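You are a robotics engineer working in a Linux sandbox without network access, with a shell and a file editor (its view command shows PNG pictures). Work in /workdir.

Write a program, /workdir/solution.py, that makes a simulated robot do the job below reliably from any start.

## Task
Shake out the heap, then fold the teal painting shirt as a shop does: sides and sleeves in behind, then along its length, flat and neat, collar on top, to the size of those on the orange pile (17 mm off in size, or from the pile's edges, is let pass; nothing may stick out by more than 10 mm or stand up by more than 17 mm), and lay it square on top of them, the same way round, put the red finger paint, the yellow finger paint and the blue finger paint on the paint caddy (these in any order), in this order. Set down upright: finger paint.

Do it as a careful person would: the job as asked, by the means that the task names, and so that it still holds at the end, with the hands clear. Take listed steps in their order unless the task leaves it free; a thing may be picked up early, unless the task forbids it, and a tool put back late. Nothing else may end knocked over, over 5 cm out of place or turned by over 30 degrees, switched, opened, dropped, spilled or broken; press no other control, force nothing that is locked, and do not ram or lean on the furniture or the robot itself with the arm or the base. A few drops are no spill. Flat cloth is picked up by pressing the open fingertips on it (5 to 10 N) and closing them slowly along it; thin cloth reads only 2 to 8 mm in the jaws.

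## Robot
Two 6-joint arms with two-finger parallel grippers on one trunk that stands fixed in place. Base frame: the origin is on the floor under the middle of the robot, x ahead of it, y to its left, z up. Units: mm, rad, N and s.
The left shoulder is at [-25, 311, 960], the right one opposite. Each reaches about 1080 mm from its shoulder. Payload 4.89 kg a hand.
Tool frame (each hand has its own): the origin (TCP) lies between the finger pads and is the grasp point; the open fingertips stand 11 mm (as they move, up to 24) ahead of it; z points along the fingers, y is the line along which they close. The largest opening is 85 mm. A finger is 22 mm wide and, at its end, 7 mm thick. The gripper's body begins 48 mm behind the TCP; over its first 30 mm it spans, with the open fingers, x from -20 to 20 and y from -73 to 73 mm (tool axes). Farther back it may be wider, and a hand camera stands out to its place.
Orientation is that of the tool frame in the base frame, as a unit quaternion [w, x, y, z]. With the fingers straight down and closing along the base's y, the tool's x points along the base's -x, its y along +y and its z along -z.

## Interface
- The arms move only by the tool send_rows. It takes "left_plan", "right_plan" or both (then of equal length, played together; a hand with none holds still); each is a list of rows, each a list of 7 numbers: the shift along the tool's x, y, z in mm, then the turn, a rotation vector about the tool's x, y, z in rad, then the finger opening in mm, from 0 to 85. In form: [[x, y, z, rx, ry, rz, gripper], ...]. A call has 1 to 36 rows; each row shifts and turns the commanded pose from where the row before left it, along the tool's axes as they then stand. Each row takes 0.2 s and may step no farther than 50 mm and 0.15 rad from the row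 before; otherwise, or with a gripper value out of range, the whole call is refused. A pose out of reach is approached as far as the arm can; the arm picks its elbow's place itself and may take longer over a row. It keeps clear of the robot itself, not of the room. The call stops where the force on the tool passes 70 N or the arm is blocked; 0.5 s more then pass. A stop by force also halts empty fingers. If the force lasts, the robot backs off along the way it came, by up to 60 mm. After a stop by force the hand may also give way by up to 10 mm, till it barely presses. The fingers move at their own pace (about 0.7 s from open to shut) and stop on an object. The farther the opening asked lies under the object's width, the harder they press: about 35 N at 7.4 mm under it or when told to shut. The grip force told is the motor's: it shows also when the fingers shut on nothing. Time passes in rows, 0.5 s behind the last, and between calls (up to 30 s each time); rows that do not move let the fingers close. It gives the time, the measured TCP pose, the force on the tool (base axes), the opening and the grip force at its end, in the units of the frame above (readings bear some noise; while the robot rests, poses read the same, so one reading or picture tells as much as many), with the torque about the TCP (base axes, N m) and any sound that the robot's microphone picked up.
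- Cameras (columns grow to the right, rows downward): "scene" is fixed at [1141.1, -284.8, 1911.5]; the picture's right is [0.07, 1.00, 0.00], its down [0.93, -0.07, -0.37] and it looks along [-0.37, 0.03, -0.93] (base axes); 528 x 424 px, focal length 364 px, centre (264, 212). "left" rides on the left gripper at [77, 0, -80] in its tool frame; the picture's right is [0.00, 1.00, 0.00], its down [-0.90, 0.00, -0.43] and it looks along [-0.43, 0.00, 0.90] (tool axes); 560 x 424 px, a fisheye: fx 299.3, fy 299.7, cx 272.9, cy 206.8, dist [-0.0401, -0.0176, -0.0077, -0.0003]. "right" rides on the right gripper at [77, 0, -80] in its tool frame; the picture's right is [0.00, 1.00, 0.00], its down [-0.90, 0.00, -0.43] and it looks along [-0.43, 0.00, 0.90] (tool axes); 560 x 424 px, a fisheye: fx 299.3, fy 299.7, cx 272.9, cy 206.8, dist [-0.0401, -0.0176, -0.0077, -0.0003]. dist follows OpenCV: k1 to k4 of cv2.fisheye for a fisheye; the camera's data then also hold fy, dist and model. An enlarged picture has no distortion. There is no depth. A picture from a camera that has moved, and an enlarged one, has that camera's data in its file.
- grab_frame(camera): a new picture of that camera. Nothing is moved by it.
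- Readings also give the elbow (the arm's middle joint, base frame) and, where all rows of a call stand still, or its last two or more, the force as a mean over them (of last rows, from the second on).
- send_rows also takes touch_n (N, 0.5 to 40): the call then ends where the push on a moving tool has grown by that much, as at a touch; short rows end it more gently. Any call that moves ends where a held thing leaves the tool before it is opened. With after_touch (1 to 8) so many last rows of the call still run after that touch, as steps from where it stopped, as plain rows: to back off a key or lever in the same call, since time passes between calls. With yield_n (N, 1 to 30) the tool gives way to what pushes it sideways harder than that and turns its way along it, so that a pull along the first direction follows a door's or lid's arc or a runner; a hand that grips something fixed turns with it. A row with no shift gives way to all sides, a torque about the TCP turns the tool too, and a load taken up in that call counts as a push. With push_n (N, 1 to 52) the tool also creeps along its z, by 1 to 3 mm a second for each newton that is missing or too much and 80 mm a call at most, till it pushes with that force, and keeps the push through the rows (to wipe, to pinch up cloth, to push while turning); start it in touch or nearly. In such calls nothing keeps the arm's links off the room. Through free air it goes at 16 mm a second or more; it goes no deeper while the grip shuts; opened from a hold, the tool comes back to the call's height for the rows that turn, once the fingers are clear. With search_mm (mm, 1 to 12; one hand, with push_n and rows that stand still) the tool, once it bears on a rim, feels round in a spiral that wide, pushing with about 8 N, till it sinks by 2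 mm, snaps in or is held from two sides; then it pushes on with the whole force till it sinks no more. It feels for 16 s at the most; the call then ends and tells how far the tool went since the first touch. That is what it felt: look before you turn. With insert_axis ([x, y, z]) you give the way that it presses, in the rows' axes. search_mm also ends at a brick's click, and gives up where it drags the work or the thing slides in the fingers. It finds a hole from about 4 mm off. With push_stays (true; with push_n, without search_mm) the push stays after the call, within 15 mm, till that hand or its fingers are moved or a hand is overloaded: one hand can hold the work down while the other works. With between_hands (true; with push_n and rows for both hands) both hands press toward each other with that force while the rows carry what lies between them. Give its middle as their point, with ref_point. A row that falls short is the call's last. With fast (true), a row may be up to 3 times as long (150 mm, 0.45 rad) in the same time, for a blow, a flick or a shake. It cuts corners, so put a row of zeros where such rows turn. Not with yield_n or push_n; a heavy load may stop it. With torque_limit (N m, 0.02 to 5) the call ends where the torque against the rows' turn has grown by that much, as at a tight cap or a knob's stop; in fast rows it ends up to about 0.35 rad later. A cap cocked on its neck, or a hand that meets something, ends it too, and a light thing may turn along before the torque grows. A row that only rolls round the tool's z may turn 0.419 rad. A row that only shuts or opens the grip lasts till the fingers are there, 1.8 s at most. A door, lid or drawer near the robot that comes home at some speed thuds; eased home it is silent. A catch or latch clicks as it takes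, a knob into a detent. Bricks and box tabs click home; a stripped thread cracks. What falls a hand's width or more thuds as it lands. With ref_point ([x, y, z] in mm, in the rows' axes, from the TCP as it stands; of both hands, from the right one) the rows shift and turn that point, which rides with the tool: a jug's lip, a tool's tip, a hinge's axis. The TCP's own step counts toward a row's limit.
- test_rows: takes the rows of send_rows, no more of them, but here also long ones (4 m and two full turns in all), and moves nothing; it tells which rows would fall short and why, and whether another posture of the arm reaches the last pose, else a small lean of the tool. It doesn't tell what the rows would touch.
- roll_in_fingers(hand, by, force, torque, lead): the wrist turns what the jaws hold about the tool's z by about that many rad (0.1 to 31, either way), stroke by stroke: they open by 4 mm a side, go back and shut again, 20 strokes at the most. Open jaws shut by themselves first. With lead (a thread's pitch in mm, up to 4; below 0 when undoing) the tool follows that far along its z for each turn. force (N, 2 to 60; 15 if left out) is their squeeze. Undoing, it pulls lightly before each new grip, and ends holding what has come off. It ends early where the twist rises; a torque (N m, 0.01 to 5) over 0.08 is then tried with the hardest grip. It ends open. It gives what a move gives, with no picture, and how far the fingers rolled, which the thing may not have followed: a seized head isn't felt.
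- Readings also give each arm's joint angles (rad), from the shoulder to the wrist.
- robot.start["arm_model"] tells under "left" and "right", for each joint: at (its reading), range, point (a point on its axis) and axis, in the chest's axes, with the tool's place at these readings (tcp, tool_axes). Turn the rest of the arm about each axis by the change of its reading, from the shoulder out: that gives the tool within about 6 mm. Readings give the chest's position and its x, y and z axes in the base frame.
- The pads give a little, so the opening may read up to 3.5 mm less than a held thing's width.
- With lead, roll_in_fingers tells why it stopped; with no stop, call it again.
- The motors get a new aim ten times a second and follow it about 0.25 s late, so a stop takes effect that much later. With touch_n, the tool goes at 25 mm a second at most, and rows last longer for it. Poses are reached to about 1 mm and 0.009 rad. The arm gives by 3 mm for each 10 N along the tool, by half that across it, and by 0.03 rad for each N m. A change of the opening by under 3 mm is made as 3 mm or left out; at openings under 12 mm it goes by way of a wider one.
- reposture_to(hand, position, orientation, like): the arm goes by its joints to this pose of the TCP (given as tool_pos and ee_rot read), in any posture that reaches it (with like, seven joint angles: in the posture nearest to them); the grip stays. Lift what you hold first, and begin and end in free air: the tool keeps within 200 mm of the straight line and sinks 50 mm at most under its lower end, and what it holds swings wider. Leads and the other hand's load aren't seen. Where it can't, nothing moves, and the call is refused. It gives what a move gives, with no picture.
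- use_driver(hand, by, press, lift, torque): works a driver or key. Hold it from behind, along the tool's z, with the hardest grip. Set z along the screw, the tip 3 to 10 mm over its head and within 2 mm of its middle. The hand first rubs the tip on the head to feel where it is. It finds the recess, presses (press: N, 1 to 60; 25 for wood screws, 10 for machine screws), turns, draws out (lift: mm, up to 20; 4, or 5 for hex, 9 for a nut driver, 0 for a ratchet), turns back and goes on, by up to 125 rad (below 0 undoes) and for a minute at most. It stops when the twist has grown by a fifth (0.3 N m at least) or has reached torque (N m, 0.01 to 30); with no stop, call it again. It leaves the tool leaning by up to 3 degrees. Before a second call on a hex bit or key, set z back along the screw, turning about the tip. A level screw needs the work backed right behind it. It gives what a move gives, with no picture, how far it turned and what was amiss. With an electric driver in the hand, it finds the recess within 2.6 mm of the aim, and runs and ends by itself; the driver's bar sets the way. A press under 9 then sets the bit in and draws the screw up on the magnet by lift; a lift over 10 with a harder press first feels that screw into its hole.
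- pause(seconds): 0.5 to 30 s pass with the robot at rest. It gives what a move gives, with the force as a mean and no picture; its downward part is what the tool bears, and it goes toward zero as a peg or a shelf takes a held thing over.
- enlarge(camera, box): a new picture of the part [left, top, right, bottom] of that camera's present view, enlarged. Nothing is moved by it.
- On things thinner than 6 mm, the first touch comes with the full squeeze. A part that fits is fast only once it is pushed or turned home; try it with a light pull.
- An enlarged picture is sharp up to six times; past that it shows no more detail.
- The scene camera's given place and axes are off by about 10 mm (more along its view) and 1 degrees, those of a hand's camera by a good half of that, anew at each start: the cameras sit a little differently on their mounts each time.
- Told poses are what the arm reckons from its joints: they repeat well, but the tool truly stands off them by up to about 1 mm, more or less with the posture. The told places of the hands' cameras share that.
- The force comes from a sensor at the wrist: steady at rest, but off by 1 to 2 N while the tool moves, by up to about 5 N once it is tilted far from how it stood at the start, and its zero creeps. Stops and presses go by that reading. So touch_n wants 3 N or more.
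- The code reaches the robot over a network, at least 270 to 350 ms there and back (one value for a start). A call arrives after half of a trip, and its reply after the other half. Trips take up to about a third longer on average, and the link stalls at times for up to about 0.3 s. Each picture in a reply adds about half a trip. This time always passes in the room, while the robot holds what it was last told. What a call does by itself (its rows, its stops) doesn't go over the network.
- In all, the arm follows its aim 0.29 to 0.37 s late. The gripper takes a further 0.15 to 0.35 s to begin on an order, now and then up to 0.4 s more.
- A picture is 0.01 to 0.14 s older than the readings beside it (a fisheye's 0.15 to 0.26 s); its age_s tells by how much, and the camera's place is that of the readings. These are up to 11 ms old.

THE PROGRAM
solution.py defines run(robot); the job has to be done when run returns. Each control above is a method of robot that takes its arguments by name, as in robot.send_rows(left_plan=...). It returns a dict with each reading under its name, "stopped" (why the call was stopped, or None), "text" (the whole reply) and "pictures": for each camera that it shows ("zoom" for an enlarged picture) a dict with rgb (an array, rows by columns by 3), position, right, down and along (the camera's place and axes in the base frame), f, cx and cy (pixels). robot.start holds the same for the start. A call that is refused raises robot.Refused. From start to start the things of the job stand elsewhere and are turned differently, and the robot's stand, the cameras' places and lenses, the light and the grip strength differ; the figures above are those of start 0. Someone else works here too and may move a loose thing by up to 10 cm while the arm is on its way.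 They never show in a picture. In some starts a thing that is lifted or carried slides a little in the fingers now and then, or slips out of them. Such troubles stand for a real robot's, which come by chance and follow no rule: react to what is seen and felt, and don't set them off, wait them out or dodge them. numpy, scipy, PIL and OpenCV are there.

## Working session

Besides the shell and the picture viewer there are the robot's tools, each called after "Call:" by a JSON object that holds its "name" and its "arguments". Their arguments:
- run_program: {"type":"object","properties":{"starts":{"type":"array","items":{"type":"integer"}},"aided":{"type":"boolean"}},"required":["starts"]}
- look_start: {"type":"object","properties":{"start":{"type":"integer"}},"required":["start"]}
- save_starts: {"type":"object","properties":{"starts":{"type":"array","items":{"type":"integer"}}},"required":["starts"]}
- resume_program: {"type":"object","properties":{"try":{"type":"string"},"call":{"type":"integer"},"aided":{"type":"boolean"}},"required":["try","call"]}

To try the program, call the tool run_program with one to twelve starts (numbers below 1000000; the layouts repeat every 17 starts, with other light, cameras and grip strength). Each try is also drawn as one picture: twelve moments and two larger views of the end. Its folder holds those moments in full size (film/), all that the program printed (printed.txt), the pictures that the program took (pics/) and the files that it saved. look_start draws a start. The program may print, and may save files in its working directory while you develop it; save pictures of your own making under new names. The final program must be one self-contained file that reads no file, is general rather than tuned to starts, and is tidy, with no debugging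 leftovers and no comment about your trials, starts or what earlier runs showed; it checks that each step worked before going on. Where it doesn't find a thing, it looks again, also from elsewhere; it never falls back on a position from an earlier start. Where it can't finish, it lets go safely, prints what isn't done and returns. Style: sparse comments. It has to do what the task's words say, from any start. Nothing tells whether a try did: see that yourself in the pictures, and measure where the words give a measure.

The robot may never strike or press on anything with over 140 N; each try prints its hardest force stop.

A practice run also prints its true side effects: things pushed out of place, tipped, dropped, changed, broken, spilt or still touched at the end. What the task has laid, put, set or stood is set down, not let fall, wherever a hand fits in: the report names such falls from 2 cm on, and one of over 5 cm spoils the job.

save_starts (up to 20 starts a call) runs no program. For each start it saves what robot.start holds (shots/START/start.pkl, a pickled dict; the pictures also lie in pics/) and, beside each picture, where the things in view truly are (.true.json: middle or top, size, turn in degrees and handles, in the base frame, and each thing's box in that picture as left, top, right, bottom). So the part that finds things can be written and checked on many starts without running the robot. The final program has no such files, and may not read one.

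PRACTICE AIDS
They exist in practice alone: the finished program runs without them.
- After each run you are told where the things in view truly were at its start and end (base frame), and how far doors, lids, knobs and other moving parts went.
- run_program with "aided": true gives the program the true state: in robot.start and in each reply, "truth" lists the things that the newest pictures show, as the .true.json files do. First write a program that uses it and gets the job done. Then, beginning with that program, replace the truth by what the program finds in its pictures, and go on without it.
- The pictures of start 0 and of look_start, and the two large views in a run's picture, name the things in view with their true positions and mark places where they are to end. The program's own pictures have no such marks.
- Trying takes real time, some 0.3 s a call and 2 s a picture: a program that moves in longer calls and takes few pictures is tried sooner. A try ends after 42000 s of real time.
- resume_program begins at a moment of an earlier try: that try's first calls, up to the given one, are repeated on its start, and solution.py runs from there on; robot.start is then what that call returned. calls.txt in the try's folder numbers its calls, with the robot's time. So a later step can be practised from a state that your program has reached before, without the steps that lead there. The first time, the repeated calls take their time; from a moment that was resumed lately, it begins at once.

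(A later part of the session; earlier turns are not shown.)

```bash
cd /workdir && cat src/a_geom.py src/b_cam.py
```

```text
import cv2
import numpy as np
from scipy import ndimage
from scipy.optimize import least_squares
from scipy.signal import find_peaks
from scipy.spatial import cKDTree
from scipy.spatial.transform import Rotation
from scipy.stats import theilslopes

rad = np.radians
UP = np.array([0.0, 0.0, 1.0])
DOWN = np.diag([-1.0, 1.0, -1.0])
HANDS = ("left", "right")
SIDE = {"left": 1, "right": -1}


class Trouble(Exception):
    """A step did not work and cannot be made good."""


# ---------------------------------------------------------------- geometry

def unit(v):
    v = np.asarray(v, float)
    return v / (np.linalg.norm(v) + 1e-12)


def turn(vector):
    return Rotation.from_rotvec(vector).as_matrix()


def turn_of(R):
    return Rotation.from_matrix(R).as_rotvec()


def rz(angle):
    return turn([0, 0, angle])


def heading(angle):
    return np.array([np.cos(angle), np.sin(angle), 0.0])


def azimuth(v):
    return np.arctan2(v[1], v[0])


def wrap(angle):
    return (angle + np.pi) % (2 * np.pi) - np.pi


def at(p, z):
    return np.array([p[0], p[1], z], float)


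def ease(u):
    return u * u * (3 - 2 * u)


def blend(R0, R1, u):
    return R0 @ turn(u * turn_of(R0.T @ R1))


def aim(az, tilt=0.0, roll=0.0):
    """Fingers leaning from straight down toward az; with no roll they close across az."""
    return rz(az) @ turn([0, -tilt, 0]) @ DOWN @ rz(roll)


def frame(along, closing):
    z = unit(along)
    y = unit(closing - z * np.dot(closing, z))
    return np.column_stack([np.cross(y, z), y, z])


def outward(hand, p):
    """Azimuth of the arm's plane when its wrist is over p."""
    w = np.asarray(p[:2], float) - [60, 420 * SIDE[hand]]
    return azimuth(w) + SIDE[hand] * np.arcsin(min(1.0, 134 / np.linalg.norm(w)))


def joints(hand, p, R):
    """Joint angles for a tool pose, and the reach in mm that is then left."""
    M = np.diag([1.0, SIDE[hand], 1.0])
    z, x = M @ R[:, 2], M @ R[:, 0]
    w = M @ np.asarray(p, float) - 242 * z - [60, 420, 960]
    q1 = -azimuth(w) - np.arcsin(min(1.0, 134 / np.hypot(w[0], w[1])))
    d, n = heading(-q1), heading(-q1 - np.pi / 2)
    q5 = np.arccos(np.clip(z @ n, -0.9999, 0.9999))
    u = z - np.cos(q5) * n
    phi = np.arctan2(-u @ d, -u[2])
    axis = np.cos(phi) * d - np.sin(phi) * UP
    w = w - 100 * axis
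    length = np.hypot(w @ d, w[2])
    q3 = np.arccos(np.clip((length ** 2 - 425 ** 2 - 392 ** 2) / (2 * 425 * 392), -1, 1))
    q2 = np.arctan2(w @ d, w[2]) - np.arctan2(392 * np.sin(q3), 425 + 392 * np.cos(q3))
    q4 = (q2 + q3 - phi + 1.3) % (2 * np.pi) - 1.3
    q6 = np.arctan2(x @ np.cross(z, axis), -x @ axis)
    return np.array([q1, q2, 0.0, q3, q4, q5, q6]), 817 - length


def spare(hand, p, R):
    """How comfortably a pose is reached, in mm; below zero it is not."""
    q, left = joints(hand, p, R)
    return min(left, 300 * (3.02 - abs(q[6])), 300 * (np.sin(q[5]) - 0.25), 300 * (2.6 - q[3]))


def bones(hand, p, R):
    """Points along the upper arm, and along the rest of the arm."""
    q, mirror = joints(hand, p, R)[0], np.array([1.0, SIDE[hand], 1.0])
    d, n, shoulder = heading(-q[0]), heading(-q[0] - np.pi / 2), np.array([60.0, 420, 960])
    elbow = shoulder + 425 * (np.sin(q[1]) * d + np.cos(q[1]) * UP)
    wrist = elbow + 392 * (np.sin(q[1] + q[3]) * d + np.cos(q[1] + q[3]) * UP)
    chain = [mirror * v for v in (elbow + 11 * n, wrist + 11 * n, wrist + 134 * n)] + [p - 242 * R[:, 2], p - 120 * R[:, 2]]
    return (mirror * np.linspace(shoulder + 138 * n, elbow + 138 * n, 12),
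            np.concatenate([np.linspace(a, b, 10) for a, b in zip(chain, chain[1:])]))


def elbow_room(left, right):
    """How far the arms stay from stopping each other, in mm."""
    return min(np.linalg.norm(a[:, None] - b[None], axis=-1).min() - (135 if i and j else 175)
               for i, a in enumerate(bones("left", *left)) for j, b in enumerate(bones("right", *right)))


def fingertips(opening):
    """How far the fingertips stand ahead of the TCP."""
    return np.sqrt(57 ** 2 - (opening / 2 - 6.3) ** 2) - 33


def touching(P, R, z, opening=20):
    """The TCP that puts the lowest edge of the fingers on P, at height z."""
    return at(P, z) - R @ [-10.7 * np.clip(8 * R[2, 0], -1, 1), 0, fingertips(opening)]


def viewing(target, R, distance, ray=(-0.14, 0.0, 0.99)):
    """The TCP from which the hand's camera has the target along a ray."""
    return target - distance * (R @ ray) - R @ [77, 0, -80]


# ---------------------------------------------------------------- pictures

class Picture:
    """A picture whose camera pose is read through the mount corrections found so far."""

    def __init__(self, data, camera, mounts):
        self.data, self.camera, self.mounts = data, camera, mounts
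        self.rgb = np.ascontiguousarray(data["rgb"])
        self.fisheye = data.get("model") == "fisheye"
        self.focal = np.array([data["f"], data.get("fy", data["f"])])
        self.centre = np.array([data["cx"], data["cy"]]) - 0.5
        axes = np.column_stack([data["right"], data["down"], data["along"]])
        self.axes = Rotation.from_matrix(axes).as_matrix()

    def pose(self):
        fix = self.mounts[self.camera]
        return np.asarray(self.data["position"]) + self.axes @ fix[:3], self.axes @ turn(fix[3:])

    def _bend(self, t):
        return t * (1 + sum(k * t ** (2 * i + 2) for i, k in enumerate(self.data["dist"])))

    def pixels(self, points):
        origin, axes = self.pose()
        c = (np.asarray(points, float) - origin) @ axes
        if self.fisheye:
            r = np.hypot(c[..., 0], c[..., 1]) + 1e-9
            t = np.arctan2(r, c[..., 2])
            scale = np.where(t < 1.15, self._bend(t), 9.0) / r
        else:
            scale = 1 / np.maximum(c[..., 2], 1e-3)
        return self.centre + self.focal * c[..., :2] * scale[..., None]

    def rays(self, pixels):
        v = (np.asarray(pixels, float) - self.centre) / self.focal
        if self.fisheye:
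            r = np.linalg.norm(v, axis=-1) + 1e-9
            grid = np.linspace(0, 1.3, 400)
            v = v * (np.tan(np.interp(r, self._bend(grid), grid)) / r)[..., None]
        d = np.concatenate([v, np.ones_like(v[..., :1])], -1) @ self.pose()[1].T
        return d / np.linalg.norm(d, axis=-1, keepdims=True)

    def on_plane(self, pixels, z):
        origin, d = self.pose()[0], self.rays(pixels)
        return origin + d * ((z - origin[2]) / d[..., 2])[..., None]

    def sample(self, points, image=None):
        uv = self.pixels(points).astype(np.float32)
        return cv2.remap(self.rgb if image is None else image, uv[..., 0], uv[..., 1], cv2.INTER_LINEAR)


class Map:
    """A level grid: rows run along the base's x, columns along its y."""

    def __init__(self, centre, half, z, step=1.0):
        half = np.broadcast_to(half, 2)
        self.origin, self.z, self.step = np.asarray(centre[:2], float) - half, z, step
        self.shape = tuple(int(2 * h / step) for h in half)
        self.points = self.place(np.moveaxis(np.indices(self.shape), 0, -1))

    def place(self, cells):
        xy = self.origin + np.asarray(cells, float) * self.step
        return np.concatenate([xy, np.full_like(xy[..., :1], self.z)], -1)

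    def cell(self, points):
        return (np.asarray(points, float)[..., :2] - self.origin) / self.step

    def read(self, image, points):
        cells = np.moveaxis(self.cell(points), -1, 0)
        return ndimage.map_coordinates(image.astype(np.float32), cells, order=1, mode="nearest")


def hsv(rgb):
    h, s, v = np.moveaxis(cv2.cvtColor(rgb.astype(np.float32) / 255, cv2.COLOR_RGB2HSV), -1, 0)
    return h, s, v


def is_wood(rgb):
    h, s, v = hsv(rgb)
    return (h > 15) & (h < 58) & (s > 0.08) & (s < 0.66) & (v > 0.25)


def disc(radius):
    return cv2.getStructuringElement(cv2.MORPH_ELLIPSE, (2 * int(radius) + 1,) * 2)


def opened(mask, radius):
    return cv2.morphologyEx(mask.astype(np.uint8), cv2.MORPH_OPEN, disc(radius)) > 0


def closed(mask, radius):
    return cv2.morphologyEx(mask.astype(np.uint8), cv2.MORPH_CLOSE, disc(radius)) > 0


def blobs(mask, least=1):
    """The connected parts of a mask, the largest first."""
    labels, count = ndimage.label(mask)
    sizes = np.bincount(labels.ravel(), minlength=count + 1)[1:]
    return [labels == i + 1 for i in np.argsort(-sizes) if sizes[i] >= least]


# ---------------------------------------------------------------- calibration on the table's grain

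def grain(picture, grid):
    rgb = picture.sample(grid.points)
    origin = picture.pose()[0]
    steep = np.linalg.norm(grid.points - origin, axis=-1) < 1.75 * (origin[2] - grid.z)
    good = cv2.erode((is_wood(rgb) & steep).astype(np.uint8), disc(3))
    tone = np.log(rgb[..., 1:].astype(np.float32).sum(-1) + 20)

    def smooth(sigma):
        weight = good.astype(np.float32)
        return cv2.GaussianBlur(tone * weight, (0, 0), sigma) / (cv2.GaussianBlur(weight, (0, 0), sigma) + 1e-4)

    fine = (smooth(0.8) - smooth(3.0)) * good
    # The grain runs mostly one way; weighting the changes along it pins down both directions.
    return fine + 2.5 * cv2.Sobel(cv2.GaussianBlur(fine, (0, 0), 1.0), -1, 1, 0, ksize=1) * good, good


def match_grain(a, b, grid, reach, half=20):
    """Places in a, where they show in b, and how sharply that is known."""
    (ta, ga), (tb, gb) = a, b
    found, pad = [], half + reach
    both = cv2.blur((ga & gb).astype(np.float32), (2 * half, 2 * half))
    for i in range(pad, grid.shape[0] - pad, half + 4):
        for j in range(pad, grid.shape[1] - pad, half + 4):
            if both[i, j] < 0.85:
                continue
            score = cv2.matchTemplate(tb[i - pad:i + pad, j - pad:j + pad],
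                                      ta[i - half:i + half, j - half:j + half], cv2.TM_CCOEFF_NORMED)
            r, c = np.unravel_index(np.argmax(score), score.shape)
            if score[r, c] < 0.6 or not (0 < r < 2 * reach and 0 < c < 2 * reach):
                continue
            s = score[r - 1:r + 2, c - 1:c + 2].astype(float)
            cross = (s[0, 2] + s[2, 0] - s[0, 0] - s[2, 2]) / 4
            curve = np.array([[2 * s[1, 1] - s[0, 1] - s[2, 1], cross], [cross, 2 * s[1, 1] - s[1, 0] - s[1, 2]]])
            if np.linalg.eigvalsh(curve)[0] < 0.01:
                continue
            shift = np.linalg.solve(curve, [(s[2, 1] - s[0, 1]) / 2, (s[1, 2] - s[1, 0]) / 2])
            found.append((grid.place([i, j]), grid.place([i + r - reach, j + c - reach] + shift),
                          np.linalg.cholesky(curve / 0.15).T))
    return found


def calibrate(pictures, mounts, grid):
    """Corrects the mounts so that all pictures agree on the table top; gives the matches per camera."""
    names = list(mounts)
    prior = np.concatenate([[9, 9, 14, .014, .014, .014] if n == "scene" else [4, 4, 5, .008, .008, .008]
                            for n in names])
    for reach, loose in ((22, 3.0), (8, 1.0), (3, 0.6)):
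        grains = [grain(p, grid) for p in pictures]
        pairs = []
        for i, a in enumerate(pictures):
            for j, b in enumerate(pictures[:i]):
                if a.camera == b.camera == "scene":
                    continue
                found = match_grain(grains[i], grains[j], grid, reach)
                if len(found) >= 3:
                    pa, pb, weight = map(np.array, zip(*found))
                    pairs.append((a, a.pixels(pa), b, b.pixels(pb), weight))

        def residuals(x):
            mounts.update(zip(names, (x * prior).reshape(-1, 6)))
            gaps = [np.einsum("nij,nj->ni", w, (a.on_plane(ua, grid.z) - b.on_plane(ub, grid.z))[:, :2]).ravel()
                    for a, ua, b, ub, w in pairs]
            return np.concatenate(gaps + [0.4 * loose * x])

        start = np.concatenate([mounts[n] for n in names]) / prior
        fit = least_squares(residuals, start, loss="cauchy" if reach < 20 else "soft_l1", f_scale=loose, max_nfev=30)
        residuals(fit.x)
    return {n: sum(len(ua) for a, ua, b, _, _ in pairs if n in (a.camera, b.camera)) for n in names}
```

```bash
cd /workdir && cat src/c_rig.py src/d_find.py
```

```text
# ---------------------------------------------------------------- motion

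class Path:
    """The rows of one hand, as poses in the base frame."""

    def __init__(self, hand, p, R, grip):
        self.hand, self.start, self.p, self.R, self.grip, self.rows = hand, p, p, R, grip, []

    def add(self, p, R, grip=None):
        self.p, self.R = np.asarray(p, float), R
        self.grip = self.grip if grip is None else float(grip)
        self.rows.append((self.p, self.R, self.grip))
        return self

    def to(self, p=None, R=None, grip=None, step=45.0, rows=1, smooth=False):
        p0, R0 = self.p, self.R
        p, R = p0 if p is None else np.asarray(p, float), R0 if R is None else R
        roll = 0.0
        if step:
            # A large roll goes the way that the wrist's range allows.
            roll = joints(self.hand, p0, R0)[0][6] - joints(self.hand, p, R)[0][6]
            roll = SIDE[self.hand] * roll if abs(roll) > 2.5 else 0.0
            R = R @ rz(-roll)
            need = max(np.linalg.norm(p - p0) / step, np.linalg.norm(turn_of(R0.T @ R) + roll * UP) / 0.14)
            rows = max(rows, int(np.ceil(need * (1.5 if smooth else 1.0))))
        for u in np.arange(1, rows + 1) / rows:
            u = ease(u) if smooth else u
            self.add(p0 + (p - p0) * u, blend(R0, R, u) @ rz(roll * u), grip)
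        return self

    def by(self, shift, **options):
        return self.to(self.p + shift, **options)

    def wait(self, rows):
        for _ in range(rows):
            self.add(self.p, self.R)
        return self

    def jaws(self, grip, rows=3, shift=(0, 0, 0.2)):
        """Works the fingers evenly; the small shift keeps the rows at their usual pace."""
        p0, g0 = self.p, self.grip
        for u in np.arange(1, rows + 1) / rows:
            self.add(p0 + u * np.asarray(shift), self.R, g0 + (grip - g0) * u)
        return self


def calmed(path, rows):
    """The path averaged over the rows of one swing, which leaves hanging cloth still."""
    places = np.array([path.start] * (rows - 1) + [row[0] for row in path.rows] + [path.p] * (rows - 1))
    path.wait(rows - 1)
    path.rows = [(places[i:i + rows].mean(0), R, grip) for i, (_, R, grip) in enumerate(path.rows)]
    return path


class Rig:
    """The robot, with the poses that it was last told and the cameras' corrections."""

    def __init__(self, robot):
        self.robot, self.reading = robot, robot.start
        self.mounts = {name: np.zeros(6) for name in ("scene",) + HANDS}
        self.told = {hand: self.measured(hand) for hand in HANDS}
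        self.grip = {hand: min(85.0, self.opening(hand)) for hand in HANDS}

    def measured(self, hand):
        w, x, y, z = self.reading[hand + "_ee_rot"]
        return np.array(self.reading[hand + "_tool_pos"], float), Rotation.from_quat([x, y, z, w]).as_matrix()

    def opening(self, hand):
        return self.reading[hand + "_opening"]

    def force(self, hand):
        return np.array(self.reading[hand + "_force"], float)

    def call(self, name, **arguments):
        reply = getattr(self.robot, name)(**arguments)
        if "left_tool_pos" in reply:
            self.reading = reply
        return reply

    def path(self, hand):
        return Path(hand, *self.told[hand], self.grip[hand])

    def play(self, *paths, **options):
        """Runs the paths together; tells whether they ran to their end."""
        count = max(len(path.rows) for path in paths)
        limit = 3 if options.get("fast") else 1
        wanted, paths = paths, [self.path(path.hand) for path in paths]
        for rows in zip(*(path.wait(count - len(path.rows)).rows for path in wanted)):
            parts = max(max(np.linalg.norm(p - path.p) / 49, np.linalg.norm(turn_of(path.R.T @ R)) / 0.147)
                        for path, (p, R, _) in zip(paths, rows))
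            for path, row in zip(paths, rows):
                path.to(*row, rows=max(1, int(np.ceil(parts / limit))), step=None)
        for first in range(0, len(paths[0].rows), 36):
            plans = {}
            for path in paths:
                p, R = self.told[path.hand]
                plans[path.hand + "_plan"] = plan = []
                for q, S, grip in path.rows[first:first + 36]:
                    plan.append([float(v) for v in (*(R.T @ (q - p)), *turn_of(R.T @ S), grip)])
                    p, R = q, S
            stopped = self.call("send_rows", **plans, **options)["stopped"]
            whole = not stopped
            for path in paths:
                p, R, self.grip[path.hand] = path.rows[first:first + 36][-1]
                now = self.measured(path.hand)
                give = 0.45 * np.linalg.norm(self.force(path.hand))
                miss = max(np.linalg.norm(now[0] - p), 200 * np.linalg.norm(turn_of(now[1].T @ R))) - give
                self.told[path.hand] = now if stopped or miss > 3 else (p, R)
                whole = whole and miss < 15
            if not whole:
                return False
        return True

    def swing_to(self, hand, p, R):
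        """A move by the joints, for large turns in free air."""
        x, y, z, w = Rotation.from_matrix(R).as_quat()
        self.call("reposture_to", hand=hand, position=[float(v) for v in p], orientation=[w, x, y, z],
                  like=[float(q) for q in joints(hand, p, R)[0]])
        self.told[hand] = self.measured(hand)

    def picture(self, camera):
        return Picture(self.call("grab_frame", camera=camera)["pictures"][camera], camera, self.mounts)

    def close_up(self, overview, points):
        """An enlarged scene picture that takes in the points."""
        uv = overview.pixels(points)
        size = overview.rgb.shape[1::-1]
        low, high = np.clip(uv.min(0), 0, size), np.clip(uv.max(0), 0, size)
        reply = self.call("enlarge", camera="scene", box=[int(v) for v in (*low, *high)])
        return Picture(reply["pictures"]["zoom"], "scene", self.mounts)


# ---------------------------------------------------------------- finding things

TABLE = 740.0
PILE_TOP = TABLE + 34
PRINT_DOTS = {175: (-82, -28), 335: (-90, 12), 0: (-66, 39), 48: (-38, 30), 125: (-28, 0), 222: (-39, -31)}


def hue_gap(h, hue):
    return np.abs((h - hue + 180) % 360 - 180)


def middle(mask):
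    return np.argwhere(mask).mean(0)


def hull(mask):
    filled = np.zeros(mask.shape, np.uint8)
    cv2.fillConvexPoly(filled, cv2.convexHull(np.argwhere(mask)[:, ::-1].astype(np.int32)), 1)
    return filled > 0


def is_teal(rgb):
    h, s, v = hsv(rgb)
    return (hue_gap(h, 174) < 26) & (s > 0.3) & (v > 0.05)


def is_orange(rgb):
    h, s, v = hsv(rgb)
    return (hue_gap(h, 22) < 16) & (s > 0.62) & (v > 0.15)


def is_pale(rgb):
    _, s, v = hsv(rgb)
    return (s < 0.3) & (v > 0.25)


def shirt_mask(picture, grid):
    """The teal shirt with its print, or None."""
    rgb = picture.sample(grid.points)
    parts = blobs(opened(is_teal(rgb), 2 / grid.step), 3000 / grid.step ** 2)
    if not parts:
        return None
    inner = hull(parts[0]) & ~is_wood(rgb) & ~is_orange(rgb) | hull(parts[0]) & is_pale(rgb)
    return ndimage.binary_fill_holes(blobs(parts[0] | opened(inner & (hsv(rgb)[2] > 0.5), 5 / grid.step))[0])


def find_edge(picture, y):
    """The x of the table's near edge, over the stretch of y given."""
    grid = Map([640, np.mean(y)], [160, np.ptp(y) / 2], TABLE, 1.0)
    rgb = np.median(picture.sample(grid.points).astype(float), axis=1)
    tone = ndimage.gaussian_filter1d(rgb[:, 0] + rgb[:, 1] - rgb[:, 2], 2.5, order=1)
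    return grid.origin[0] + np.argmax(tone[5:-5]) + 5


def find_orange(picture):
    grid = Map([880, 0], [260, 560], PILE_TOP - 8, 3.0)
    rgb = picture.sample(grid.points)
    for part in blobs(opened(is_orange(rgb), 2), 1500):
        if (hull(part) & is_pale(rgb)).sum() > 200:
            return grid.place(np.argwhere(hull(part)))
    return None


def find_print(picture, grid, shirt):
    """The middle and heading of the folded shirt that a mask covers, by its print, or None."""
    rgb = picture.sample(grid.points)
    for part in blobs(opened(is_pale(rgb) & hull(shirt), 2), 3000):
        oval = hull(part)
        white = np.median(rgb[part], axis=0)
        h, s, _ = hsv(np.clip(rgb * (220 / white), 0, 255))
        seen, model = [], []
        for dot in blobs(opened(oval & (s > 0.3), 4), 150):
            tone = np.degrees(np.angle(np.exp(1j * rad(h[dot])).mean()))
            hue = min(PRINT_DOTS, key=lambda k: hue_gap(tone, k))
            if dot.sum() < 800 and hue_gap(tone, hue) < 20:
                seen.append(complex(*grid.place(middle(dot))[:2]))
                model.append(complex(*PRINT_DOTS[hue]))
        if len(seen) >= 4:
            seen, model = np.array(seen), np.array(model)
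            angle = np.angle(np.sum((seen - seen.mean()) * np.conj(model - model.mean())))
            shifts = seen - model * np.exp(1j * angle)
            if np.abs(shifts - shifts.mean()).max() < 9:
                return np.array([shifts.mean().real, shifts.mean().imag, grid.z]), angle
    return None


def outline(mask, grid):
    line = max(cv2.findContours(mask.astype(np.uint8), cv2.RETR_EXTERNAL, cv2.CHAIN_APPROX_NONE)[0], key=len)
    return grid.place(line[:, 0, ::-1])


def footprint(pictures, grid):
    """Where all pictures show the shirt; what is raised off the table drops out."""
    mask, seen = np.ones(grid.shape, bool), np.zeros(grid.shape, bool)
    for picture in pictures:
        rgb = picture.sample(grid.points)
        teal = closed(is_teal(rgb), 3)
        mask &= teal | (rgb.max(-1) < 25)
        seen |= teal
    parts = blobs(opened(mask & seen, 2), 3000)
    return ndimage.binary_fill_holes(parts[0]) if parts else None


def low_ends(picture, centre):
    """Rays to the low ends of the shirt that hangs about centre, and the shirt's mask."""
    origin = picture.pose()[0]
    across = np.cross(unit(at(centre - origin, 0)), UP)
    sheet = centre + np.arange(-130, 170)[:, None, None] * UP + np.arange(-170, 171)[:, None] * across
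    r, g, b = np.moveaxis(cv2.GaussianBlur(picture.sample(sheet).astype(np.float32), (0, 0), 1.5), -1, 0)
    parts = blobs(opened((g - r > 0.28 * g) & (np.abs(b - 0.92 * g) < 0.25 * g + 3) | (r + g + b < 20), 4), 2500)
    parts = [part for part in parts if part[-1].any()]
    if not parts:
        return [], None
    low = ndimage.gaussian_filter1d(np.where(parts[0].any(0), parts[0].argmax(0), len(sheet)).astype(float), 1.5)
    ends = find_peaks(-low, prominence=7, distance=18)[0]
    rays = []
    for end in ends[low[ends] < low.min() + 65]:
        near = np.arange(max(0, end - 14), min(len(low), end + 15))
        rays.append(unit(sheet[int(low[end]), int(near[low[near] < low[end] + 5].mean())] - origin))
    return rays, picture.pixels(sheet[parts[0]][::5])


def hanging_ends(pictures, centre):
    """The two places that best explain the low ends in all pictures, or None."""
    views = [(picture, *low_ends(picture, centre)) for picture in pictures]
    rays = [(picture.pose()[0], ray) for picture, found, _ in views for ray in found]
    origins, rays = (np.reshape([item[i] for item in rays], (-1, 3)) for i in (0, 1))
    points = (origins[:, None] + np.arange(170, 430, 4)[:, None] * rays[:, None]).reshape(-1, 3)
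    if not len(points):
        return None
    miss = np.minimum(np.linalg.norm(np.cross(points[:, None] - origins, rays), axis=-1), 25) ** 2
    outside = sum(np.minimum(cKDTree(mask).query(picture.pixels(points))[0], 25) ** 2
                  for picture, _, mask in views if mask is not None)
    cost = np.minimum(miss[:, None], miss[None]).sum(-1) + outside + outside[:, None]
    gap = points[:, None] - points
    cost += 0.01 * (np.linalg.norm(gap[..., :2], axis=-1) - 75) ** 2 + 1e4 * (np.linalg.norm(gap, axis=-1) < 35)
    return points[list(np.unravel_index(np.argmin(cost), cost.shape))]


def side_of(mask, grid, p, u, first, last):
    """The mask's edge to the left of the line through p along u, between two distances: a point and a direction."""
    v, along = np.cross(UP, u), np.arange(first, last, 4.0)
    inside = grid.read(mask, p + along[:, None, None] * u + np.arange(-260.0, 260)[:, None] * v) > 0.5
    along, aside = along[inside.any(1)], 259.5 - inside[inside.any(1), ::-1].argmax(1)
    if len(along) < 5:
        raise Trouble("the shirt does not lie as it should")
    slope = theilslopes(aside, along)[0]
    return p + np.median(aside - slope * along) * v, unit(u + slope * v)


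def meet(p, u, q, v):
    return p + u * np.cross(q - p, v)[2] / np.cross(u, v)[2]


def crossing(mask, grid, p, u):
    """Where the line through p along u enters and leaves the mask, or None."""
    line = p + np.arange(-450.0, 450)[:, None] * u
    inside = np.flatnonzero(grid.read(mask, line) > 0.5)
    return (line[inside[0]], line[inside[-1]]) if len(inside) else None
```

```bash
cd /workdir && cat src/e_hands.py
```

```text
# ---------------------------------------------------------------- handling cloth

BODY = np.array([[x, y, -48] for x in (-22, 22) for y in (-60, 60)] + [[0, 0, -20]]
                + [[x, y, -110] for x in (-42, 42) for y in (-42, 42)]
                + [[x, y, z] for x in (60, 98) for y in (-20, 20) for z in (-65, -105)])


def hold(middle, az, span, rows=0, pitch=0.0, splay=0.0, rise=0.0, yaws=(-90, 90)):
    """Two hands side by side, facing az, reached after some rows; rise lifts the left one."""
    return np.array([*middle, az, span, pitch, splay, rise, *rad(yaws), rows], float)


def lean_to_reach(hand, P, R):
    """The least lean of the tool, to or from its shoulder, that lets the fingertips reach P."""
    axis = np.cross(heading(outward(hand, P)), UP)
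    folded = joints(hand, P - 20 * R[:, 2], R)[0][3] > 2.45
    best = -np.inf, R
    for degrees in range(86):
        S = turn(axis * rad(-degrees if folded else degrees)) @ R
        q, left = joints(hand, P - 20 * S[:, 2], S)
        if q[3] < 2.45 if folded else left > 30 - 0.3 * degrees:
            return S
        best = max(best, (left, S), key=lambda item: item[0])
    return best[1]


class Hands:
    """Moves of one or both hands over a table with things on it."""

    def __init__(self, rig):
        self.rig, self.edge, self.blocks = rig, 0.0, {}

    def paths(self):
        return [self.rig.path(hand) for hand in HANDS]

    def go(self, *paths, **options):
        if not self.rig.play(*paths, **options):
            raise Trouble("an arm was stopped")

    def floor(self, points):
        """The height of what lies under the points."""
        z = np.where(points[:, 0] > self.edge - 10, TABLE, 0.0)
        for centre, az, half, top in self.blocks.values():
            gap = (np.abs((points - at(centre, 0)) @ rz(az))[:, :2] - half).max(1)
            z = np.where(gap < 40, np.maximum(z, top - (top - TABLE) * np.clip((gap - 10) / 30, 0, 1)), z)
        return z

    def headroom(self, p, R):
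        points = p + BODY @ R.T
        return (points[:, 2] - self.floor(points)).min() - 4

    def pose(self, key, hand):
        az, span, pitch, splay, rise = key[3:8]
        P = key[:3] + heading(az + np.pi / 2) * SIDE[hand] * span / 2 + UP * rise * (hand == "left")
        P[2] = max(P[2], self.floor(P[None])[0] + 2)
        yaw = key[8 + HANDS.index(hand)]
        R = rz(az) @ turn([0, -pitch, 0]) @ turn([-splay * SIDE[hand], 0, 0]) @ aim(yaw)
        twist = az + yaw - outward(hand, P)
        R = lean_to_reach(hand, P, R @ rz(twist - np.clip(twist, -2.8, 2.8)))
        p = P - 20 * R[:, 2]
        return p + UP * max(0.0, -self.headroom(p, R)), R

    def held(self, az, **options):
        """The present hold, facing about az."""
        A, B = (p + 20 * R[:, 2] for p, R in (self.rig.told[hand] for hand in HANDS))
        return hold(at((A + B) / 2, B[2]), az + wrap(azimuth(B - A) + np.pi / 2 - az),
                    np.linalg.norm((A - B)[:2]), rise=A[2] - B[2], **options)

    def carry(self, keys, calm=1, settle=8):
        """Paths through holds. Averaging over one swing of the cloth (calm rows) leaves it hanging still."""
        rows = [a + (b - a) * u for a, b in zip(keys, keys[1:]) for u in np.arange(1, b[-1] + 1) / b[-1]]
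        rows = np.array([keys[0]] * (calm - 1) + rows + [keys[-1]] * (calm - 1))
        paths = self.paths()
        for path in paths:
            odd = turn_of(path.R @ self.pose(keys[0], path.hand)[1].T)
            for i in range(len(rows) - calm + 1):
                p, R = self.pose(rows[i:i + calm].mean(0), path.hand)
                S = turn(odd * max(0.0, 1 - (i + 1) / settle)) @ R
                path.add(p + 20 * (R[:, 2] - S[:, 2]), S)
        return paths

    def stances(self, hand, P, z, az):
        """Tool orientations for a pinch with the jaws across az, the plainest first."""
        found = []
        for off in range(-60, 61, 5):
            if abs(az + rad(off) - outward(hand, P)) > 2.95:
                continue
            for tilt in range(-50, 66, 5):
                R = aim(az + rad(off), rad(tilt))
                p = touching(P, R, z)
                if min(spare(hand, p, R), spare(hand, p + 45 * UP, R)) > 4 and self.headroom(p, R) > 0:
                    found.append((abs(off) + 0.4 * abs(tilt) + tilt ** 2 / 400, R))
        if not found:
            raise Trouble("the shirt is out of reach")
        return sorted(found, key=lambda item: item[0])

    def pair_stance(self, points, z, yaws):
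        """Orientations for a pinch with both hands that keep the arms apart."""
        left, right = (self.stances(hand, P, z, yaw) for hand, P, yaw in zip(HANDS, points, yaws))
        pairs = sorted(((a + b, A, B) for a, A in left[:150] for b, B in right[:10]), key=lambda item: item[0])
        rooms = []
        for _, A, B in pairs:
            a, b = touching(points[0], A, z), touching(points[1], B, z)
            rooms.append(min(elbow_room((a + [0, y, 40], A), (b, B)) for y in (0, 60, 120)))
            if rooms[-1] > 8:
                break
        return pairs[np.argmax(rooms)][1:]

    def hover(self, spots, z, opening):
        paths = {}
        for hand in sorted(spots, reverse=True):
            (P, R), path = spots[hand], self.rig.path(hand)
            over = touching(P, R, z + 40)
            if "right" in paths and P[1] < spots["right"][0][1] + 100:
                aside = over + [0, 170, 0]
                path.to(aside + UP * max(0.0, 15 - self.headroom(aside, R)), R, opening)
                path.wait(len(paths["right"].rows) - len(path.rows) - 3)
            else:
                path.to(over + 45 * UP, R, opening)
            paths[hand] = path.to(over, R, opening)
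        self.go(*paths.values())

    def pinch(self, spots, z, least, push=9.5):
        """Presses the hovering fingertips on the cloth and shuts them, again and harder where they catch too little."""
        rig = self.rig
        free = {hand: rig.force(hand)[2] for hand in spots}
        opening = max(rig.grip[hand] for hand in spots)
        self.go(*(rig.path(hand).to(touching(P, R, z + 12), rows=2).to(touching(P, R, z, opening), rows=3).wait(2)
                  for hand, (P, R) in spots.items()))
        hands = list(spots)
        for attempt in range(3):
            # The fingertips advance as they shut, so the hand gives way.
            back = {hand: (fingertips(30) - fingertips(opening)) * rig.told[hand][1][:, 2] for hand in hands}
            if attempt:
                self.go(*(rig.path(hand).by(back[hand], grip=opening).wait(3) for hand in hands))
            missing = {hand: np.clip(push + 1.5 * attempt - rig.force(hand)[2] + free[hand], -10, 8) for hand in hands}
            if max(abs(n) for n in missing.values()) > 1:
                self.go(*(rig.path(hand).by(-UP * n / 2.3).wait(1) for hand, n in missing.items()))
            if opening > 40:
                self.go(*(rig.path(hand).jaws(opening / 2 + 15).jaws(30, 3, -0.6 * back[hand]).by(-0.4 * back[hand], rows=2)
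                          for hand in hands))
            rig.play(*(rig.path(hand).to(grip=0) for hand in hands))
            hands = [hand for hand in hands if rig.opening(hand) < least]
            if not hands:
                break
        self.check_hold(spots)

    def tauten(self, most):
        """Moves the right hand away from the left one until the cloth between them pulls."""
        away = unit(self.rig.told["right"][0] - self.rig.told["left"][0])
        self.rig.play(self.rig.path("right").by(most * away, step=3.5), touch_n=3.5)

    def check_hold(self, hands=HANDS):
        if min(self.rig.opening(hand) for hand in hands) < 0.8:
            raise Trouble("the shirt slipped from the fingers")
```

```bash
cd /workdir && cat src/f_shirt.py
```

```text
# ---------------------------------------------------------------- the shirt

LENGTH, WIDTH = 435.0, 325.0
FOLDED = np.array([229.0, 189.0])
FOLD_LINE = 90.0
STRIP = 174.0
HOOK = np.array([580.0, 20.0, 1340.0])


class Shirt:
    """Shakes the shirt out, folds it and lays it on the pile."""

    bite, fold_opening, fold_inset, comb, arc = 14, 54, 28, 25, False

    def __init__(self, rig):
        self.rig, self.hands = rig, Hands(rig)
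        self.go, self.carry = self.hands.go, self.hands.carry
        self.overview = rig.picture("scene")

    def look(self, centre, half, z=TABLE + 4):
        grid = Map(centre, half, z)
        return self.rig.close_up(self.overview, grid.points[::grid.shape[0] - 1, ::grid.shape[1] - 1].reshape(-1, 3)), grid

    def look_at_shirt(self):
        picture, grid = self.look([self.edge + 190, self.right - 190], [260, 330])
        mask = shirt_mask(picture, grid)
        if mask is None:
            raise Trouble("the shirt is not where it was laid")
        return mask, grid

    def survey(self):
        rig = self.rig
        orange = find_orange(self.overview)
        if orange is None:
            raise Trouble("the orange pile was not found")
        pile, right = orange.mean(0), orange[:, 1].min()
        edge = find_edge(self.overview, [right - 380, right - 40])
        targets = {"left": np.array([pile[0] - 110, pile[1] + 130, TABLE]), "right": np.array([edge + 200, right - 230, TABLE])}
        pictures = [self.look(targets["right"], 330)[0], self.look(targets["left"] + [60, 30, 0], 260)[0]]
        for off, tilt, roll, distance in ((0, 25, 80, 330), (0, 10, 0, 430), (35, 20, -60, 330)):
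            paths = []
            for hand, target in targets.items():
                R = aim(outward(hand, target) - SIDE[hand] * rad(off), rad(tilt), -SIDE[hand] * rad(roll))
                paths.append(rig.path(hand).to(viewing(target, R, distance + 40 * (hand == "left")), R, 85).wait(2))
            self.go(*paths)
            pictures += [rig.picture(hand) for hand in HANDS]
        calibrate(pictures, rig.mounts, Map([880, right - 60], [340, 620], TABLE, 2.0))
        self.edge = self.hands.edge = find_edge(pictures[0], [right - 380, right - 40])
        self.find_pile(pile)

    def find_pile(self, near):
        picture, grid = self.look(near, 240, PILE_TOP)
        parts = blobs(opened(is_orange(picture.sample(grid.points)), 4), 8000)
        found = parts and find_print(picture, grid, parts[0])
        if not found:
            raise Trouble("the orange pile was not found")
        self.pile, self.facing = found
        self.rim = picture.on_plane(picture.pixels(outline(hull(parts[0]), grid)), PILE_TOP - 12)
        self.right = self.rim[:, 1].min()
        self.hands.blocks["pile"] = (self.pile, self.facing, FOLDED / 2 + 12, PILE_TOP + 8)

    def clear_view(self, paths=None):
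        left, right = paths or self.hands.paths()
        left.to([self.edge - 100, self.right + 130, 960], aim(rad(-60)))
        right.to([self.edge - 70, self.right - 480, 960], aim(rad(100)))
        self.go(left, right)

    def release(self, paths, opening, retreat):
        for path in paths:
            path.jaws(opening, 1).wait(2)
            for shift in (retreat, 60 * UP):
                P = path.p + 20 * path.R[:, 2] + shift
                R = lean_to_reach(path.hand, P, path.R)
                path.to(P - 20 * R[:, 2], R, rows=2)
        self.clear_view(paths)

    def pinch_both(self, points, yaws, opening, least, z=TABLE - 2.5):
        spots = dict(zip(HANDS, zip(points, self.hands.pair_stance(points, z, yaws))))
        self.hands.hover(spots, z, opening)
        self.hands.pinch(spots, z, least)

    def hang_by_cuff(self):
        rig = self.rig
        self.overview = rig.picture("scene")
        grid = Map([820, 150], [280, 600], TABLE + 20, 2.0)
        heap = at(grid.place(middle(shirt_mask(self.overview, grid))), TABLE)
        R = aim(rad(20), rad(10))
        self.go(rig.path("left").to(viewing(heap + [20, -50, 0], R, 300), R, 85).wait(2), self.scan_path(62))
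        picture, grid = self.look(heap, 220, TABLE + 2)
        mask = footprint([picture, rig.picture("left")], grid)
        rim = outline(mask, grid)
        corner = rim[np.argmax(rim @ heading(rad(-72)))]
        inward = unit(grid.place(middle(mask)) - corner)
        P, az = corner + 19 * inward, azimuth(inward) - np.pi / 2
        spots = {"left": (P, self.hands.stances("left", P, TABLE, az)[0][1])}
        self.hands.hover(spots, TABLE, 32)
        self.hands.pinch(spots, TABLE - 1, 2.0, 7)
        above = at(P, 1000) - [20, 0, 0]
        path = rig.path("left").to(above, lean_to_reach("left", above, aim(az))).to([660, 180, 1260], aim(az, rad(20)), step=40)
        self.go(calmed(path.to(HOOK, aim(rad(20), rad(15)), step=30), 6).wait(4))

    def scan_path(self, degrees):
        R = aim(rad(degrees), rad(60))
        return self.rig.path("right").to(viewing(HOOK - 480 * UP, R, 290, (-0.43, 0, 0.9)), R, 85).wait(2)

    def find_free_cuff(self):
        """Two ends hang lowest: a corner of the hem, and the free cuff on the side away from the neck."""
        pictures = []
        for degrees in (62, 88, 114, 140):
            self.go(self.scan_path(degrees))
            pictures.append(self.rig.picture("right"))
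        p, R = self.rig.told["left"]
        ends = hanging_ends(pictures, p - 480 * UP)
        if ends is None:
            raise Trouble("the shirt does not hang from the hand")
        gap = ends[0] - ends[1]
        return ends if np.cos(azimuth(gap) - azimuth(-R[:, 0]) + rad(75)) + gap[2] / 30 > 0 else ends[::-1]

    def take_free_cuff(self):
        rig = self.rig
        for _ in range(4):
            cuff, hem = self.find_free_cuff()
            for az in sorted(rad(np.arange(50, 141, 5)), key=lambda az: abs(wrap(az - azimuth(hem - cuff)))):
                R = aim(az, rad(65))
                p = cuff + 20 * UP - 8 * R[:, 2]
                if min(spare("right", p - back * R[:, 2], R) for back in (0, 55, 110)) > 10:
                    break
            self.go(rig.path("right").to(p - 110 * R[:, 2], R, 78).to(p, step=30))
            rig.play(rig.path("right").to(grip=0))
            if rig.opening("right") > 2:
                break
            self.go(rig.path("right").jaws(78).to(p - 110 * R[:, 2]))
        self.hands.check_hold()

    def shake_and_spread(self):
        """Holding both cuffs, draws the shirt over the table's edge: it lies face down, hem near."""
        y = max(self.right - 185, -375)

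        def over(x, height, rows):
            return hold([self.edge + x, y, TABLE + height], 0, 410, rows, yaws=(80, 90))

        paths = self.hands.paths()
        for path in paths:
            path.to(*self.hands.pose(over(-70, 380, 0), path.hand), rows=20)
        self.go(*(calmed(path, 3) for path in paths))
        self.hands.check_hold()
        shake = [over(-70, height, 1) for height in (380, 440, 440, 330, 330, 440, 440, 330, 330, 380, 380)]
        self.go(*self.carry(shake), fast=True)
        self.hands.check_hold()
        keys = [shake[-1], over(-70, 380, 2), over(-60, 130, 7), over(290, 170, 11), over(325, 50, 4)]
        self.release(self.carry(keys), 40, [0, 0, 30])

    def turn_over(self):
        """By the corners of the hem: the shirt then lies face up, collar near, with a pleat across it."""
        mask, grid = self.look_at_shirt()
        rim = outline(mask, grid)
        a, b = (rim[np.argmax(rim @ [-1, 0.8 * side, 0])] for side in (1, -1))
        v = unit(a - b)
        u = np.cross(v, UP)
        self.pinch_both([a + 14 * (u - v), b + 14 * (u + v)], azimuth(u) + rad([-90, 90]), 32, 2.7)
        start = self.hands.held(0)
        span, y = start[4] + 6, max(self.right - 180, -330 + 0.9 * (self.edge - 590))

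        def over(x, height, rows):
            return hold([self.edge + x, y, TABLE + height], 0, span, rows)

        keys = [start, hold(start[:3] + [20, 0, 60], start[3], span, 2), over(90, 290, 6), over(40, 470, 5), over(18, 445, 2)]
        self.go(*self.carry(keys, 5))
        self.hands.check_hold()
        keys = [keys[-1], over(42, 418, 2), over(88, 385, 3), over(160, 310, 4), over(235, 235, 3), over(145, 160, 5),
                over(295, 30, 7), over(322, 8, 2)]
        self.release(self.carry(keys), 26, [self.comb, 0, 20 - 0.8 * self.comb])

    def fold_sides(self):
        """Lifts the shirt by one fold line, so that this side drops behind, and lays it down over the other side."""
        mask, grid = self.look_at_shirt()
        rim, centre = outline(mask, grid), grid.place(middle(mask))
        hem, v = side_of(mask, grid, centre, heading(-np.pi / 2), -110, 110)
        u = np.cross(UP, v)
        side = crossing(mask, grid, hem - 55 * u, v)[1] + 55 * u
        left, right = (rim[np.argmax(rim @ (-u + 0.25 * sign * v))] for sign in (-1, 1))
        across = unit(unit(right - left) + v)
        shoulder = crossing(mask, grid, right + (FOLD_LINE - 55) * across, np.cross(UP, across))[0]
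        points = [shoulder + self.bite * u, side - (WIDTH / 2 - FOLD_LINE) * v - 38 * u]
        self.pinch_both(points, [azimuth(u)] * 2, 30, 3.0)
        span, near = 325.0, self.edge + 25
        x, y = self.rim[self.rim[:, 0] < near + 195, :2].T
        top = (y + 0.7 * np.maximum(0, x - near - 148)).min(initial=self.right + 60)
        y, yaws = top - 24 - self.bite - 8, (-90, -90)

        def over(x, height, rows, pitch=0.0):
            return hold([near + x, y - span / 2, TABLE + height], 0, span, rows, pitch, yaws=yaws)

        start = self.hands.held(np.pi / 2, yaws=yaws)
        keys = [start, hold(start[:3] + [0, 15, 50], start[3] - 0.1, start[4], 2, yaws=yaws),
                hold([near + 110, y - 110, TABLE + 200], 0.6, 300, 7, yaws=yaws), over(-75, 370, 8)]
        self.go(*self.carry(keys, 5))
        self.hands.tauten(52)
        self.hands.check_hold()
        span = self.hands.held(0)[4] - 3
        keys = [over(-75, 370, 0), over(-70, 210, 6), over(188, 210, 10), over(168, 175, 3, 0.15), over(135, 120, 4, 0.5),
                over(105, 70, 3, 0.8), over(80, 40, 2, 0.95), over(38, 22, 3, 0.95)]
        self.go(*(path.wait(2) for path in self.carry(keys)))
        self.narrow_to_size()
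        self.release([path.by(-8 * UP) for path in self.hands.paths()], 14, [-20, 0, 20])

    def narrow_to_size(self):
        """Drawing the held edge back rolls the far fold: the strip widens by half the way drawn."""
        for _ in range(3):
            mask, grid = self.look_at_shirt()
            paths = self.hands.paths()
            held = [path.p + 20 * path.R[:, 2] for path in paths]
            far, along = side_of(mask, grid, held[0], heading(-np.pi / 2), 20, 330)
            widths = np.array([meet(far, along, P, heading(0))[0] - P[0] + 7 for P in held])
            pulls = np.clip(2 * (STRIP - widths), 0, [max(0.0, P[0] - self.edge - 6) for P in held])
            log('  widths', widths.round(), 'pulls', pulls.round())
            if pulls.max() < 8:
                break
            self.go(*(path.by([-pull, 0, 0], rows=4).wait(2) for path, pull in zip(paths, pulls)))

    def fold_onto_pile(self):
        """Lifts the strip by its middle, so that it hangs doubled, and lays it on the pile, collar first."""
        mask, grid = self.look_at_shirt()
        centre = grid.place(middle(mask))
        sides = [side_of(mask, grid, centre, heading(sign * np.pi / 2), -150, 150) for sign in (1, -1)]
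        u = unit(sides[0][1] - sides[1][1])
        v = np.cross(u, UP)
        centre += (((outline(mask, grid) - centre) @ u).max() - 231) * u
        a, b = crossing(mask, grid, centre, v)
        a = a + (self.fold_inset - 1) * v
        self.pinch_both([a, b - self.fold_inset * v], azimuth(u) + rad([-90, 90]), self.fold_opening, 4.8, TABLE)
        start, u = self.hands.held(np.pi / 2), heading(self.facing)
        span, start[6] = start[4] + 2, 0.3
        pitch = 0.9 if self.arc else 0.3

        def over(x, height, rows, pitch):
            return hold(self.pile + x * u + (8 + height) * UP, self.facing, span, rows, pitch, 0.2)

        ahead = next(x for x in range(126 if self.arc else 118, 0, -4)
                     if min(spare(hand, *self.hands.pose(over(x, 228, 0, pitch), hand)) for hand in HANDS) > 2)
        keys = [start, hold(start[:3] + [0, 10, 50], start[3] - 0.05, span, 2, splay=0.3),
                hold(start[:3] + [20, 60, 200], 0.9, span, 6, splay=0.28),
                hold(start[:3] + [40, 160, 300], 0.3, span, 6, splay=0.2), over(ahead - 15, 250, 9, pitch), over(ahead, 228, 2, pitch)]
        self.go(*(path.wait(2) for path in self.carry(keys, 4)))
        self.hands.check_hold()
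        end = -112 + 0.84 * (self.fold_opening / 2 - 7)
        if self.arc:
            keys = [keys[-1], over(ahead - 10, 205, 1, 0.9), over(50, 175, 3, 0.95), over(-15, 125, 3, 1.0), over(end + 28, 65, 3, 1.05), over(end, 16, 3, 1.05)]
        else:
            keys = [keys[-1], over(ahead - 8, 205, 1, 0.3), over(-10, 110, 6, 0.6), over(end + 23, 40, 4, 0.9), over(end, 14, 3, 1.0)]
        self.go(*self.carry(keys))
        self.release(self.hands.paths(), 20, -34 * u + 18 * UP)
```

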